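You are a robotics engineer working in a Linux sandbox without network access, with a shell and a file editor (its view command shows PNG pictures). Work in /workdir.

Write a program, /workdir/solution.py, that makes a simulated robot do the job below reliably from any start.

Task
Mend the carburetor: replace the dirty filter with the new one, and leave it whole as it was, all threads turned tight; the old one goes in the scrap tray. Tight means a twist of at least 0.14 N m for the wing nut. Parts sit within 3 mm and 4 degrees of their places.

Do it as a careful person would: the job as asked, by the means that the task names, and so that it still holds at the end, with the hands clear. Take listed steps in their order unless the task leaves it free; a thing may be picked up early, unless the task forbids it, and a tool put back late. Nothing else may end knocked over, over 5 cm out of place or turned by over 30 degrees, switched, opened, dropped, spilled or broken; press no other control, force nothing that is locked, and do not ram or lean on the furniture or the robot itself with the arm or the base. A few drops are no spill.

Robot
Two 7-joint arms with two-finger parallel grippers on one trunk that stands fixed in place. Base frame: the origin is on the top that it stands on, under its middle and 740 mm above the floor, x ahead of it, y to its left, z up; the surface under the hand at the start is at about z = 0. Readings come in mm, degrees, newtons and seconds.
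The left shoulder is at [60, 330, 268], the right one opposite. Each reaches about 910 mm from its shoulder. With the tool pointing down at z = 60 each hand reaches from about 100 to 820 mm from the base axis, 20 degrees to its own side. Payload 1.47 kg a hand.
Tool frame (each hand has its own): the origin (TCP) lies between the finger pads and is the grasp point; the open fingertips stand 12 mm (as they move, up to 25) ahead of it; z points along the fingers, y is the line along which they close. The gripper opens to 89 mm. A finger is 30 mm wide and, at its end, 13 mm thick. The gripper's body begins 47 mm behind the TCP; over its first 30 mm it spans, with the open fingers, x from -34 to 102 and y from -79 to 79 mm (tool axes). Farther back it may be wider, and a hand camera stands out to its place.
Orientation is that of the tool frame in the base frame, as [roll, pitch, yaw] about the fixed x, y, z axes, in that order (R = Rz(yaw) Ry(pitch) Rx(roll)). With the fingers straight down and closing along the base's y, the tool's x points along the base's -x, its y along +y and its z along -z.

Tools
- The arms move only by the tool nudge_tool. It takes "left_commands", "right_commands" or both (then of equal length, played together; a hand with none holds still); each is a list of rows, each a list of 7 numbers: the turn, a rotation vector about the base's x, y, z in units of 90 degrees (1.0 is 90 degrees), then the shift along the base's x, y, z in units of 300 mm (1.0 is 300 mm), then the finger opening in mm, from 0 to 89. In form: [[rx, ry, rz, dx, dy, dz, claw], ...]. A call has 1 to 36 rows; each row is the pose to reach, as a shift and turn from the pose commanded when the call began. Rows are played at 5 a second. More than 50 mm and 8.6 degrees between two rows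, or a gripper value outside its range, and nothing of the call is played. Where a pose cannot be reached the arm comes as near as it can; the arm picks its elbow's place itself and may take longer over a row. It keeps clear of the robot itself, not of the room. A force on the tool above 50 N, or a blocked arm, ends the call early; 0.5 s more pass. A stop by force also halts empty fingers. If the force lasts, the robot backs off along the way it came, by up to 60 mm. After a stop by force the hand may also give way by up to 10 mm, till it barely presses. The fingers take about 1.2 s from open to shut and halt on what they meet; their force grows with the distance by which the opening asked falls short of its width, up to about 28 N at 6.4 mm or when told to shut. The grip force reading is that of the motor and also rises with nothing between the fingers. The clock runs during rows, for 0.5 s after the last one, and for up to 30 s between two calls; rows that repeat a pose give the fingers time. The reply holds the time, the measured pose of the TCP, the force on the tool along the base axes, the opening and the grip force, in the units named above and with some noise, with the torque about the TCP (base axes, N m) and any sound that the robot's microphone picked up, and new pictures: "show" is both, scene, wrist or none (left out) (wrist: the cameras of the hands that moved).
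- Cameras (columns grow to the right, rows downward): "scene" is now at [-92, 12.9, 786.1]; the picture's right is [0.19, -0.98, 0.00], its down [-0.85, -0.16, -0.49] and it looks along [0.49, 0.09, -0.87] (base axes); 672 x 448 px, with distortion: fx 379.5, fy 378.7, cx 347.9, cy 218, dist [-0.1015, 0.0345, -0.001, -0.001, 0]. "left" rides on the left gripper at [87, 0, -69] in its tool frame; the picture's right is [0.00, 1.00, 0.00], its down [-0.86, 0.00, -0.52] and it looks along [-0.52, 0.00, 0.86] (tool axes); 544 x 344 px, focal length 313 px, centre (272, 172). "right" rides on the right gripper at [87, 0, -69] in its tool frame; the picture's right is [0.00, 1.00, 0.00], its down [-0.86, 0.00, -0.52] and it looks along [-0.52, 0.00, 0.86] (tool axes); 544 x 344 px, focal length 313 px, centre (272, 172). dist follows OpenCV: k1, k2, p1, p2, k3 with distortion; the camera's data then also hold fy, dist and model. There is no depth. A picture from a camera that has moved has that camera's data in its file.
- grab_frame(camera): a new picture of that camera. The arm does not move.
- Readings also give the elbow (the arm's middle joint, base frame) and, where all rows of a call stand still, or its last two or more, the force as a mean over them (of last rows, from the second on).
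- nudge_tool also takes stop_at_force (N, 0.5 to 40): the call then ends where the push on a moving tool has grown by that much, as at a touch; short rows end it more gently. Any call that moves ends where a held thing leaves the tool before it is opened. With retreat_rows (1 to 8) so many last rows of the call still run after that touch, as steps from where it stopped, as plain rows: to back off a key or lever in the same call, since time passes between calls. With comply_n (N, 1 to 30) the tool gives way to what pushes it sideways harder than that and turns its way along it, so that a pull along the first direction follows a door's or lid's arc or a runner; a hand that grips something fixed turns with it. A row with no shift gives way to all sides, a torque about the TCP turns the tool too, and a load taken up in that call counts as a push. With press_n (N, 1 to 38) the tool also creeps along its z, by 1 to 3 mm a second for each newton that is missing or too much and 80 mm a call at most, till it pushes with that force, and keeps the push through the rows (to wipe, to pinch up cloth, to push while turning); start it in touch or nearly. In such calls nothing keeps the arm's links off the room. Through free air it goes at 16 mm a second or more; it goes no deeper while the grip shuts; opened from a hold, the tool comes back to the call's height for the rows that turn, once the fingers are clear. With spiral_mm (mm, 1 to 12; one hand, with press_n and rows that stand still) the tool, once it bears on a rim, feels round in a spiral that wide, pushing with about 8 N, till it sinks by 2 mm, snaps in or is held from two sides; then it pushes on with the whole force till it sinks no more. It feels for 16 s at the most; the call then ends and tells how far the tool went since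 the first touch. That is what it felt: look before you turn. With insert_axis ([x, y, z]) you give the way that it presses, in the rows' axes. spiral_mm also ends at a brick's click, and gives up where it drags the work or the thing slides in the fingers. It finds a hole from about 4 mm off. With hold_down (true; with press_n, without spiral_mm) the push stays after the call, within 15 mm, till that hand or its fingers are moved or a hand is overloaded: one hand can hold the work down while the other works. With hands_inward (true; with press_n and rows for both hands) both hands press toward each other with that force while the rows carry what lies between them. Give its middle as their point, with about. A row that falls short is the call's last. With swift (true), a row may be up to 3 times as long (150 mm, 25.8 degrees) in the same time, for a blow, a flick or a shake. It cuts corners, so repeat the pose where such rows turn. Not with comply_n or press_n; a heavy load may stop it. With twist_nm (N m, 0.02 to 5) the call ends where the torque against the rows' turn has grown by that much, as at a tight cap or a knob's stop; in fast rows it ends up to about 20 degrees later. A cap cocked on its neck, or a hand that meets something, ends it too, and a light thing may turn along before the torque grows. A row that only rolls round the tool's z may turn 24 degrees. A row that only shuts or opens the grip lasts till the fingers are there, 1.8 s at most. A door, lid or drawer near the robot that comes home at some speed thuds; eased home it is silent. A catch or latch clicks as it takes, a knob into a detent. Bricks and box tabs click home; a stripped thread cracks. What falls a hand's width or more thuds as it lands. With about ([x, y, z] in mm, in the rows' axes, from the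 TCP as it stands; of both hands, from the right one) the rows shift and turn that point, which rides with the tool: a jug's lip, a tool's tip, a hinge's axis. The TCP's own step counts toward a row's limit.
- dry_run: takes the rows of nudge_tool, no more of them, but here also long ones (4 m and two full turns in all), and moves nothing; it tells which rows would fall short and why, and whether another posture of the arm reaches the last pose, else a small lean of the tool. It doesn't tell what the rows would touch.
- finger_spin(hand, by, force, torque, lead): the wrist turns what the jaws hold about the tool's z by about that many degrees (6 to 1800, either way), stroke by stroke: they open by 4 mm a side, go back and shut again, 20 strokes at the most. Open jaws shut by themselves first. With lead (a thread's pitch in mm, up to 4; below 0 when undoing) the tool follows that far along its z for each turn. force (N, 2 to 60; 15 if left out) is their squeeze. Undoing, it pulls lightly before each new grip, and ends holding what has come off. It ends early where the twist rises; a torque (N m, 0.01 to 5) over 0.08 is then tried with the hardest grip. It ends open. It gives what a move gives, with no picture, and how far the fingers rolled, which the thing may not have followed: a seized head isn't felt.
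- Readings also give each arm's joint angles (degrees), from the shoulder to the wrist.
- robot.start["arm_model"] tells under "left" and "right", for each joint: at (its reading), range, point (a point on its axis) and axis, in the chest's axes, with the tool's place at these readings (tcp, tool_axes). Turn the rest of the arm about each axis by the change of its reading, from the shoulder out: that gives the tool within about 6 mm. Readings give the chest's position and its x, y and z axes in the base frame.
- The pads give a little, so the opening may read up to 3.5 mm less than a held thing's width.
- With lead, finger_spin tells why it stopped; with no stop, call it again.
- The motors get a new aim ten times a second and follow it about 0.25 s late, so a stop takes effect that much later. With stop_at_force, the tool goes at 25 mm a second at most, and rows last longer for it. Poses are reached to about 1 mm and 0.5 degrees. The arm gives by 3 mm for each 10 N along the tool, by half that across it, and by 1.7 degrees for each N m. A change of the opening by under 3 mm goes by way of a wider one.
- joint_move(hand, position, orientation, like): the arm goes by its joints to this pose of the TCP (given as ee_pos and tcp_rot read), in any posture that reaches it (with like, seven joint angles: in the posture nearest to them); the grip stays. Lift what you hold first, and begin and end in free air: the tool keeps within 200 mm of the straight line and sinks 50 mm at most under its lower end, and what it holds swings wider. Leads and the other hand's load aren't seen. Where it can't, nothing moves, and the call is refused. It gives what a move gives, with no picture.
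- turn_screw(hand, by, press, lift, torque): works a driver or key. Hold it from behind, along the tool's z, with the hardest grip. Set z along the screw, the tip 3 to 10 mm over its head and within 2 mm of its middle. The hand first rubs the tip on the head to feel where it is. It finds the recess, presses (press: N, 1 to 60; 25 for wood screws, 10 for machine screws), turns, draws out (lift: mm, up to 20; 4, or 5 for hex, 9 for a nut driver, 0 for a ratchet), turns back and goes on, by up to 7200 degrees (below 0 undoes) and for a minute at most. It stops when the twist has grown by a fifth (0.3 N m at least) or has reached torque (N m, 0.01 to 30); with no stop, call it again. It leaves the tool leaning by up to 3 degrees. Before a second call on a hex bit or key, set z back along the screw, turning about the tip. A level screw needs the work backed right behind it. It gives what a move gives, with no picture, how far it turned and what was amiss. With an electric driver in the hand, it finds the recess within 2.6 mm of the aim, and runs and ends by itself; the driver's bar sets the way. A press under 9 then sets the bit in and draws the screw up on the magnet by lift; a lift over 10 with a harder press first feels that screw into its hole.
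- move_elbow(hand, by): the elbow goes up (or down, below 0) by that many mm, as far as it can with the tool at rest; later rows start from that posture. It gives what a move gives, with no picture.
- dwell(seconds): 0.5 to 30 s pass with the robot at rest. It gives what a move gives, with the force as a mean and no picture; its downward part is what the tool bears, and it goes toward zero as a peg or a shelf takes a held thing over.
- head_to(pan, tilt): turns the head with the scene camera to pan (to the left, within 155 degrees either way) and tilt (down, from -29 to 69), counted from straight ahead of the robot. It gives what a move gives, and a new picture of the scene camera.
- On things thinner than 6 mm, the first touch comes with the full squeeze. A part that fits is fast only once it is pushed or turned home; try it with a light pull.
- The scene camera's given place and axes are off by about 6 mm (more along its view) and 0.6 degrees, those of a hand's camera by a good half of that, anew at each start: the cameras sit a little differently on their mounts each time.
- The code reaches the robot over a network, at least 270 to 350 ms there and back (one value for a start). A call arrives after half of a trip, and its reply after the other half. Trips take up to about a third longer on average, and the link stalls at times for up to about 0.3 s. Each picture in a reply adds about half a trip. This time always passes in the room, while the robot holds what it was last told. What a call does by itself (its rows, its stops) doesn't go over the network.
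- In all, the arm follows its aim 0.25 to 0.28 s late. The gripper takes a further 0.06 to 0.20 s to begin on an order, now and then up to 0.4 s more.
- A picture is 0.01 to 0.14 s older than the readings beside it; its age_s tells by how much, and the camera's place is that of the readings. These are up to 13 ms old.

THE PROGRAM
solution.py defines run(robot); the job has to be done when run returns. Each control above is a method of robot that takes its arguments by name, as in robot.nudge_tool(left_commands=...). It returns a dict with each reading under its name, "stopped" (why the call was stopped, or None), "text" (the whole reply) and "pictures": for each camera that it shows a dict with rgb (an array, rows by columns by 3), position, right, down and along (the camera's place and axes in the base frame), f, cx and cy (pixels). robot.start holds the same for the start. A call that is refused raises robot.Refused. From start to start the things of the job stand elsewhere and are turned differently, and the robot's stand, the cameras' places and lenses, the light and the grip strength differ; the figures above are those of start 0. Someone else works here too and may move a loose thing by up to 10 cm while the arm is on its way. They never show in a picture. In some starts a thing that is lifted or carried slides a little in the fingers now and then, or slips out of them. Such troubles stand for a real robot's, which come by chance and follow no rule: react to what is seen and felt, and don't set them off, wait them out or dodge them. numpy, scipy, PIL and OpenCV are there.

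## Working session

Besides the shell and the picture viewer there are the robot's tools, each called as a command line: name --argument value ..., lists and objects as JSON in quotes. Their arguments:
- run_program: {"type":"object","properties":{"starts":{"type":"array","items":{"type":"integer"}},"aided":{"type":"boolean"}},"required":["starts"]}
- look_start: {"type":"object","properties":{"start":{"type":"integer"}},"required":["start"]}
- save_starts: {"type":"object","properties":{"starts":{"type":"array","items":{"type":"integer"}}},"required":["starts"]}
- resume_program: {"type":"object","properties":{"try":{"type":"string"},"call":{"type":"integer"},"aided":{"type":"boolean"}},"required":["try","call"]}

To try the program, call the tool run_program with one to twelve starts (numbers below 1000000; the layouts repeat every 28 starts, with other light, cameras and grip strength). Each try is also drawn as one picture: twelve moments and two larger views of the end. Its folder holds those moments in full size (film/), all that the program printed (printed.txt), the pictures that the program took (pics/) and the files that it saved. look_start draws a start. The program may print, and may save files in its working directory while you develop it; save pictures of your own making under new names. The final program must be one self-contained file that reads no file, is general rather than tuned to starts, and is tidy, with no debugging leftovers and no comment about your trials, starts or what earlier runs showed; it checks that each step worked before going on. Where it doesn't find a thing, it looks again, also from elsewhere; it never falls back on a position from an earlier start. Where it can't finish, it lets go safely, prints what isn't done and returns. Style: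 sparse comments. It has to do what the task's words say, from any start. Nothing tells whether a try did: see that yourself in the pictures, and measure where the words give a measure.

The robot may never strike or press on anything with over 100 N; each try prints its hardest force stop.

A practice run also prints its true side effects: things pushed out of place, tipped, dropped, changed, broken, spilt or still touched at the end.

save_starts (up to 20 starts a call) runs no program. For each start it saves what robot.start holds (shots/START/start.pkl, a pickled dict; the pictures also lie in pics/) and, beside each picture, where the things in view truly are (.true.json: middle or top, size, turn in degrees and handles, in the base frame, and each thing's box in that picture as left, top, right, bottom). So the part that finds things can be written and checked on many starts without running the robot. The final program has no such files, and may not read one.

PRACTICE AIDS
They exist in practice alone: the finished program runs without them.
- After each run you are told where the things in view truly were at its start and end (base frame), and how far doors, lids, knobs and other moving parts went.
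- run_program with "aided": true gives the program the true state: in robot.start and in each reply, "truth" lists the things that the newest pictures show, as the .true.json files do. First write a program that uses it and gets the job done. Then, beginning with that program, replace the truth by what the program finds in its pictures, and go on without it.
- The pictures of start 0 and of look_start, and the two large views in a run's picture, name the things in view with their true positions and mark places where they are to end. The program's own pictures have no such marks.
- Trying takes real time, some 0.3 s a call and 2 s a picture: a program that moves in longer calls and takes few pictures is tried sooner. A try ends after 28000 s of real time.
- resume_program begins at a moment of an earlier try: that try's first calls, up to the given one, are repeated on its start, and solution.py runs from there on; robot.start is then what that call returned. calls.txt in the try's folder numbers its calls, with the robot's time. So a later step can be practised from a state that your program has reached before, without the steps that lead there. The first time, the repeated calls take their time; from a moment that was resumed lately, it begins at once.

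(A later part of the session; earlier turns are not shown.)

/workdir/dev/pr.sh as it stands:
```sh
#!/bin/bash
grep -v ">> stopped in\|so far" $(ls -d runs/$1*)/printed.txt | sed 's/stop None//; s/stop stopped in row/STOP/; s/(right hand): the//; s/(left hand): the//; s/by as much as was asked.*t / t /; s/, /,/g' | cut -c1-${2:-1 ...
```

View /workdir/dev/ends064.png

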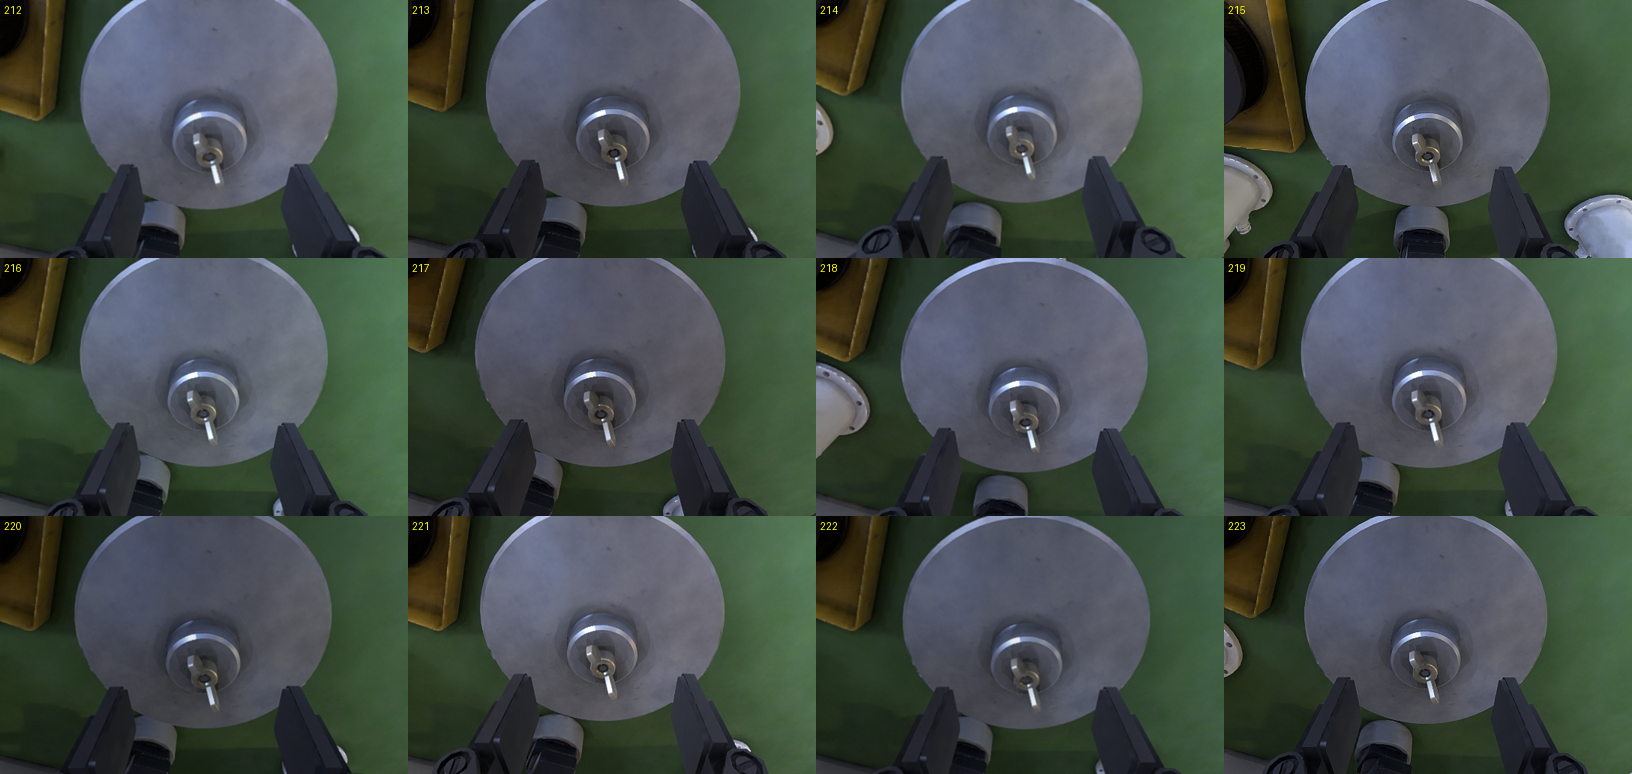

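View /workdir/runs/064_start220/film.png

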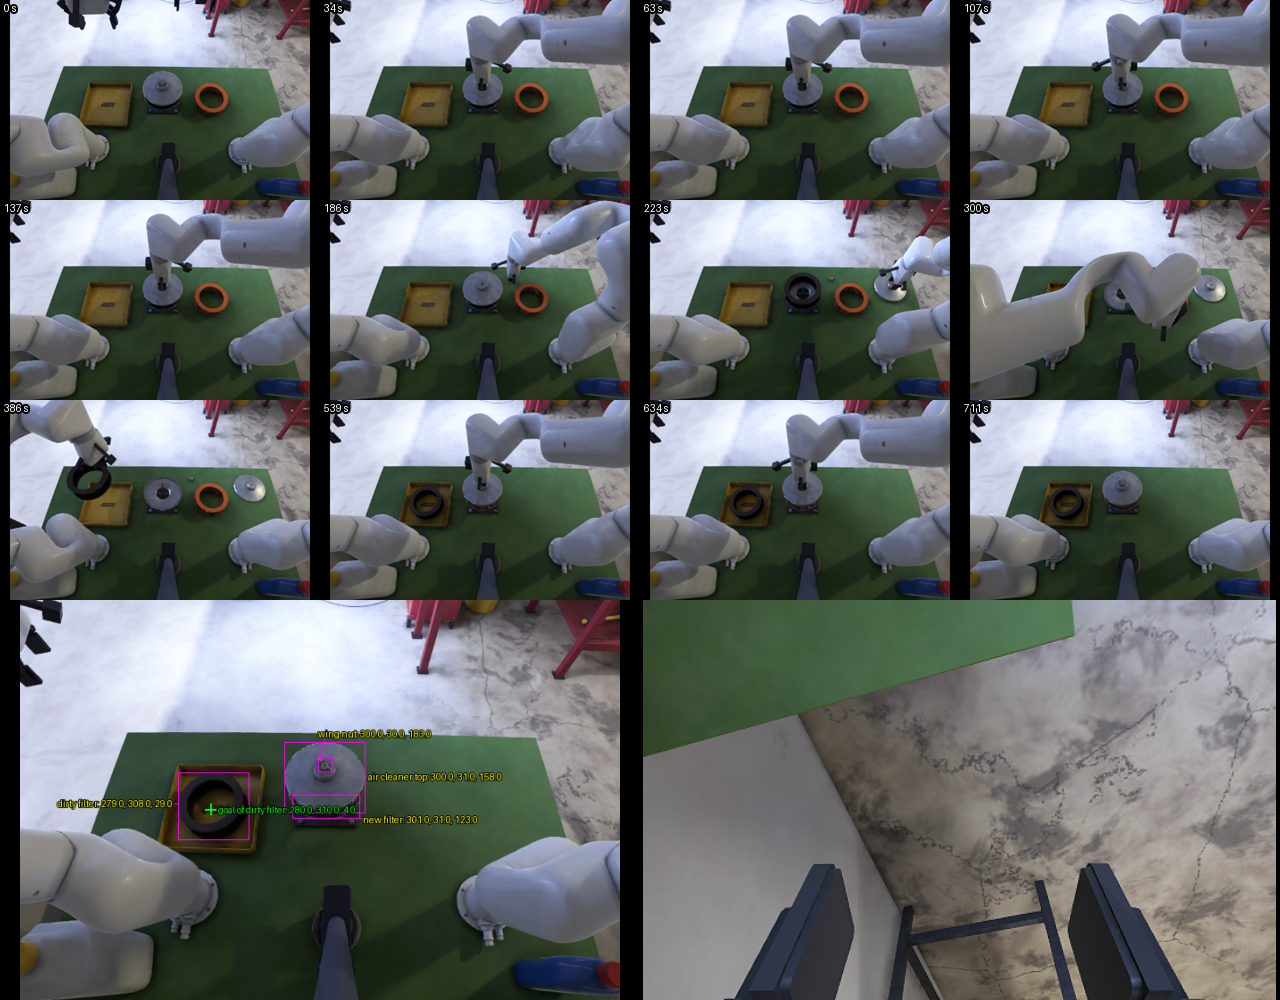

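run_program --starts '[224,225,226,227,230,231,233,234,236,237,238,239]' --aided false

```text
start 224: the program ran to its end; ended at 595 s after 283 calls; force stops 0; side effects: none; picture: runs/065_start224/film.png
truly, at the start (base frame, mm): new filter middle [353.0, -87.0, 25.0], turned -36.0 degrees; air cleaner top middle [300.0, 80.0, 159.0], turned 90.0 degrees; wing nut middle [300.0, 80.0, 184.0], turned 90.0 degrees; dirty filter middle [300.0, 80.0, 123.0], turned 90.0 degrees; air scrap top [280.0, 360.0, 4.0], turned 90.0 degrees
truly, at the end (base frame, mm): new filter middle [301.0, 80.0, 123.0], turned -38.0 degrees; air cleaner top middle [301.0, 80.0, 158.0], turned 88.0 degrees; wing nut middle [300.0, 80.0, 183.0], turned -129.0 degrees; dirty filter middle [278.0, 359.0, 29.0], turned 65.0 degrees; air scrap top [280.0, 360.0, 4.0], turned 90.0 degrees; scrap tray middle [280.0, 360.0, 18.0], turned 90.0 degrees
Trying again: the lid slipped out.

start 225: the program ran to its end; ended at 595 s after 283 calls; force stops 0; side effects: none; picture: runs/065_start225/film.png
truly, at the start (base frame, mm): new filter middle [249.0, -228.0, 25.0], turned -10.0 degrees; air cleaner top middle [300.0, 30.0, 159.0], turned 90.0 degrees; wing nut middle [300.0, 30.0, 184.0], turned 90.0 degrees; dirty filter middle [300.0, 30.0, 123.0], turned 90.0 degrees; air scrap top [280.0, 310.0, 4.0], turned 90.0 degrees; scrap tray middle [280.0, 310.0, 18.0], turned 90.0 degrees
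truly, at the end (base frame, mm): new filter middle [300.0, 29.0, 123.0], turned -10.0 degrees; air cleaner top middle [301.0, 30.0, 158.0], turned 90.0 degrees; wing nut middle [300.0, 30.0, 183.0], turned -130.0 degrees; dirty filter middle [279.0, 307.0, 29.0], turned -2.0 degrees; air scrap top [280.0, 310.0, 4.0], turned 90.0 degrees

start 226: the program ran to its end; ended at 615 s after 282 calls; force stops 0; side effects: none; picture: runs/065_start226/film.png
truly, at the start (base frame, mm): new filter middle [201.0, -141.0, 25.0], turned 35.0 degrees; air cleaner top middle [300.0, 130.0, 159.0], turned 90.0 degrees; wing nut middle [300.0, 130.0, 184.0], turned 90.0 degrees; dirty filter middle [300.0, 130.0, 123.0], turned 90.0 degrees; air scrap top [280.0, 410.0, 4.0], turned 90.0 degrees; scrap tray middle [280.0, 410.0, 18.0], turned 90.0 degrees
truly, at the end (base frame, mm): new filter middle [300.0, 130.0, 123.0], turned 34.0 degrees; air cleaner top middle [300.0, 130.0, 158.0], turned 90.0 degrees; wing nut middle [300.0, 130.0, 183.0], turned -128.0 degrees; dirty filter middle [280.0, 410.0, 29.0], turned 101.0 degrees; air scrap top [280.0, 410.0, 4.0], turned 90.0 degrees; scrap tray middle [280.0, 410.0, 18.0], turned 90.0 degrees

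start 227: the program ran to its end; ended at 589 s after 281 calls; force stops 0; side effects: none; picture: runs/065_start227/film.png
truly, at the start (base frame, mm): new filter middle [292.0, -227.0, 25.0], turned -101.0 degrees; air cleaner top middle [300.0, 30.0, 159.0], turned 90.0 degrees; wing nut middle [300.0, 30.0, 184.0], turned 90.0 degrees; dirty filter middle [300.0, 30.0, 123.0], turned 90.0 degrees; air scrap top [280.0, 310.0, 4.0], turned 90.0 degrees
truly, at the end (base frame, mm): new filter middle [300.0, 30.0, 123.0], turned -104.0 degrees; air cleaner top middle [301.0, 31.0, 158.0], turned 89.0 degrees; wing nut middle [300.0, 30.0, 183.0], turned -133.0 degrees; dirty filter middle [279.0, 308.0, 29.0], turned -2.0 degrees; air scrap top [280.0, 310.0, 4.0], turned 90.0 degrees

start 230: the program ran to its end; ended at 603 s after 284 calls; force stops 0; side effects: none; picture: runs/065_start230/film.png
truly, at the start (base frame, mm): new filter middle [216.0, -120.0, 25.0], turned 53.0 degrees; air cleaner top middle [300.0, 130.0, 159.0], turned 90.0 degrees; wing nut middle [300.0, 130.0, 184.0], turned 90.0 degrees; dirty filter middle [300.0, 130.0, 123.0], turned 90.0 degrees; air scrap top [280.0, 410.0, 4.0], turned 90.0 degrees; scrap tray middle [280.0, 410.0, 18.0], turned 90.0 degrees
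truly, at the end (base frame, mm): new filter middle [301.0, 129.0, 123.0], turned 52.0 degrees; air cleaner top middle [301.0, 129.0, 158.0], turned 90.0 degrees; wing nut middle [300.0, 130.0, 183.0], turned -129.0 degrees; dirty filter middle [279.0, 408.0, 29.0], turned 98.0 degrees; air scrap top [280.0, 410.0, 4.0], turned 90.0 degrees; scrap tray middle [280.0, 410.0, 18.0], turned 90.0 degrees

start 231: the program ran to its end; ended at 629 s after 288 calls; force stops 0; side effects: none; picture: runs/065_start231/film.png
truly, at the start (base frame, mm): new filter middle [208.0, -161.0, 25.0], turned 51.0 degrees; air cleaner top middle [300.0, 130.0, 159.0], turned 90.0 degrees; wing nut middle [300.0, 130.0, 184.0], turned 90.0 degrees; dirty filter middle [300.0, 130.0, 123.0], turned 90.0 degrees; scrap tray middle [280.0, 410.0, 18.0], turned 90.0 degrees
truly, at the end (base frame, mm): new filter middle [301.0, 131.0, 123.0], turned 51.0 degrees; air cleaner top middle [300.0, 131.0, 158.0], turned 90.0 degrees; wing nut middle [300.0, 130.0, 183.0], turned -127.0 degrees; dirty filter middle [280.0, 409.0, 29.0], turned 99.0 degrees; air scrap top [280.0, 410.0, 4.0], turned 90.0 degrees; scrap tray middle [280.0, 410.0, 18.0], turned 90.0 degrees
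Trying again: the wing nut slipped out.
Trying again: the lid slipped out.

start 233: the program ran to its end; ended at 610 s after 278 calls; force stops 0; side effects: none; picture: runs/065_start233/film.png
truly, at the start (base frame, mm): new filter middle [180.0, -174.0, 25.0], turned 90.0 degrees; air cleaner top middle [300.0, 130.0, 159.0], turned 90.0 degrees; wing nut middle [300.0, 130.0, 184.0], turned 90.0 degrees; dirty filter middle [300.0, 130.0, 123.0], turned 90.0 degrees; scrap tray middle [280.0, 410.0, 18.0], turned 90.0 degrees
truly, at the end (base frame, mm): new filter middle [299.0, 130.0, 123.0], turned 86.0 degrees; air cleaner top middle [300.0, 130.0, 158.0], turned 90.0 degrees; wing nut middle [300.0, 130.0, 183.0], turned -122.0 degrees; dirty filter middle [281.0, 410.0, 29.0], turned -160.0 degrees; air scrap top [280.0, 410.0, 4.0], turned 90.0 degrees; scrap tray middle [280.0, 410.0, 18.0], turned 90.0 degrees

start 234: the program ran to its end; ended at 601 s after 280 calls; force stops 0; side effects: none; picture: runs/065_start234/film.png
truly, at the start (base frame, mm): new filter middle [351.0, -178.0, 25.0], turned 148.0 degrees; air cleaner top middle [300.0, 30.0, 159.0], turned 90.0 degrees; wing nut middle [300.0, 30.0, 184.0], turned 90.0 degrees; dirty filter middle [300.0, 30.0, 123.0], turned 90.0 degrees; air scrap top [280.0, 310.0, 4.0], turned 90.0 degrees
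truly, at the end (base frame, mm): new filter middle [300.0, 30.0, 123.0], turned 148.0 degrees; air cleaner top middle [301.0, 31.0, 158.0], turned 89.0 degrees; wing nut middle [300.0, 30.0, 183.0], turned -132.0 degrees; dirty filter middle [281.0, 310.0, 29.0], turned -1.0 degrees; air scrap top [280.0, 310.0, 4.0], turned 90.0 degrees

start 236: the program ran to its end; ended at 576 s after 273 calls; force stops 0; side effects: none; picture: runs/065_start236/film.png
truly, at the start (base frame, mm): new filter middle [323.0, -172.0, 25.0], turned -104.0 degrees; air cleaner top middle [300.0, 30.0, 159.0], turned 90.0 degrees; wing nut middle [300.0, 30.0, 184.0], turned 90.0 degrees; dirty filter middle [300.0, 30.0, 123.0], turned 90.0 degrees; air scrap top [280.0, 310.0, 4.0], turned 90.0 degrees; scrap tray middle [280.0, 310.0, 18.0], turned 90.0 degrees
truly, at the end (base frame, mm): new filter middle [300.0, 30.0, 123.0], turned -105.0 degrees; air cleaner top middle [301.0, 31.0, 158.0], turned 89.0 degrees; wing nut middle [300.0, 30.0, 183.0], turned 49.0 degrees; dirty filter middle [279.0, 309.0, 29.0], turned -2.0 degrees; air scrap top [280.0, 310.0, 4.0], turned 90.0 degrees

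start 237: the program ran to its end; ended at 611 s after 286 calls; force stops 0; side effects: none; picture: runs/065_start237/film.png
truly, at the start (base frame, mm): new filter middle [329.0, -165.0, 25.0], turned -77.0 degrees; air cleaner top middle [300.0, 30.0, 159.0], turned 90.0 degrees; wing nut middle [300.0, 30.0, 184.0], turned 90.0 degrees; dirty filter middle [300.0, 30.0, 123.0], turned 90.0 degrees; air scrap top [280.0, 310.0, 4.0], turned 90.0 degrees
truly, at the end (base frame, mm): new filter middle [300.0, 30.0, 123.0], turned -77.0 degrees; air cleaner top middle [301.0, 30.0, 158.0], turned 91.0 degrees; wing nut middle [300.0, 30.0, 183.0], turned -134.0 degrees; dirty filter middle [280.0, 308.0, 29.0], turned -80.0 degrees; air scrap top [280.0, 310.0, 4.0], turned 90.0 degrees

start 238: the program ran to its end; ended at 634 s after 290 calls; force stops 0; side effects: none; picture: runs/065_start238/film.png
truly, at the start (base frame, mm): new filter middle [238.0, -242.0, 25.0], turned 151.0 degrees; air cleaner top middle [300.0, 30.0, 159.0], turned 90.0 degrees; wing nut middle [300.0, 30.0, 184.0], turned 90.0 degrees; dirty filter middle [300.0, 30.0, 123.0], turned 90.0 degrees; air scrap top [280.0, 310.0, 4.0], turned 90.0 degrees; scrap tray middle [280.0, 310.0, 18.0], turned 90.0 degrees
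truly, at the end (base frame, mm): new filter middle [299.0, 30.0, 123.0], turned 152.0 degrees; air cleaner top middle [300.0, 30.0, 158.0], turned 89.0 degrees; wing nut middle [300.0, 30.0, 183.0], turned -131.0 degrees; dirty filter middle [281.0, 309.0, 29.0], turned -76.0 degrees; air scrap top [280.0, 310.0, 4.0], turned 90.0 degrees
Trying again: the new filter is no longer there.

start 239: the program ran to its end; ended at 688 s after 321 calls; force stops 0; side effects: none; picture: runs/065_start239/film.png
truly, at the start (base frame, mm): new filter middle [309.0, -193.0, 25.0], turned -65.0 degrees; air cleaner top middle [300.0, 30.0, 159.0], turned 90.0 degrees; wing nut middle [300.0, 30.0, 184.0], turned 90.0 degrees; dirty filter middle [300.0, 30.0, 123.0], turned 90.0 degrees; air scrap top [280.0, 310.0, 4.0], turned 90.0 degrees
truly, at the end (base frame, mm): new filter middle [300.0, 29.0, 123.0], turned -67.0 degrees; air cleaner top middle [301.0, 31.0, 158.0], turned 89.0 degrees; wing nut middle [300.0, 30.0, 183.0], turned 49.0 degrees; dirty filter middle [276.0, 308.0, 29.0], turned 91.0 degrees; air scrap top [280.0, 310.0, 4.0], turned 90.0 degrees
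Trying again: the wing nut slipped out.
```

```bash
cd /workdir && cmp solution.py runs/065_start239/solution.py && echo "final file is the one tried"; grep -H . runs/06[245]_start*/printed.txt | sed 's#runs/##; s#/printed.txt##'
```

```text
final file is the one tried
064_start213:Trying again: the wing nut slipped out.
064_start214:Trying again: the lid is no longer there.
064_start217:Trying again: the wing nut slipped out.
064_start219:Trying again: the new filter slipped out.
064_start220:Trying again: the dirty filter sits badly in the hand.
065_start224:Trying again: the lid slipped out.
065_start231:Trying again: the wing nut slipped out.
065_start231:Trying again: the lid slipped out.
065_start238:Trying again: the new filter is no longer there.
065_start239:Trying again: the wing nut slipped out.
```

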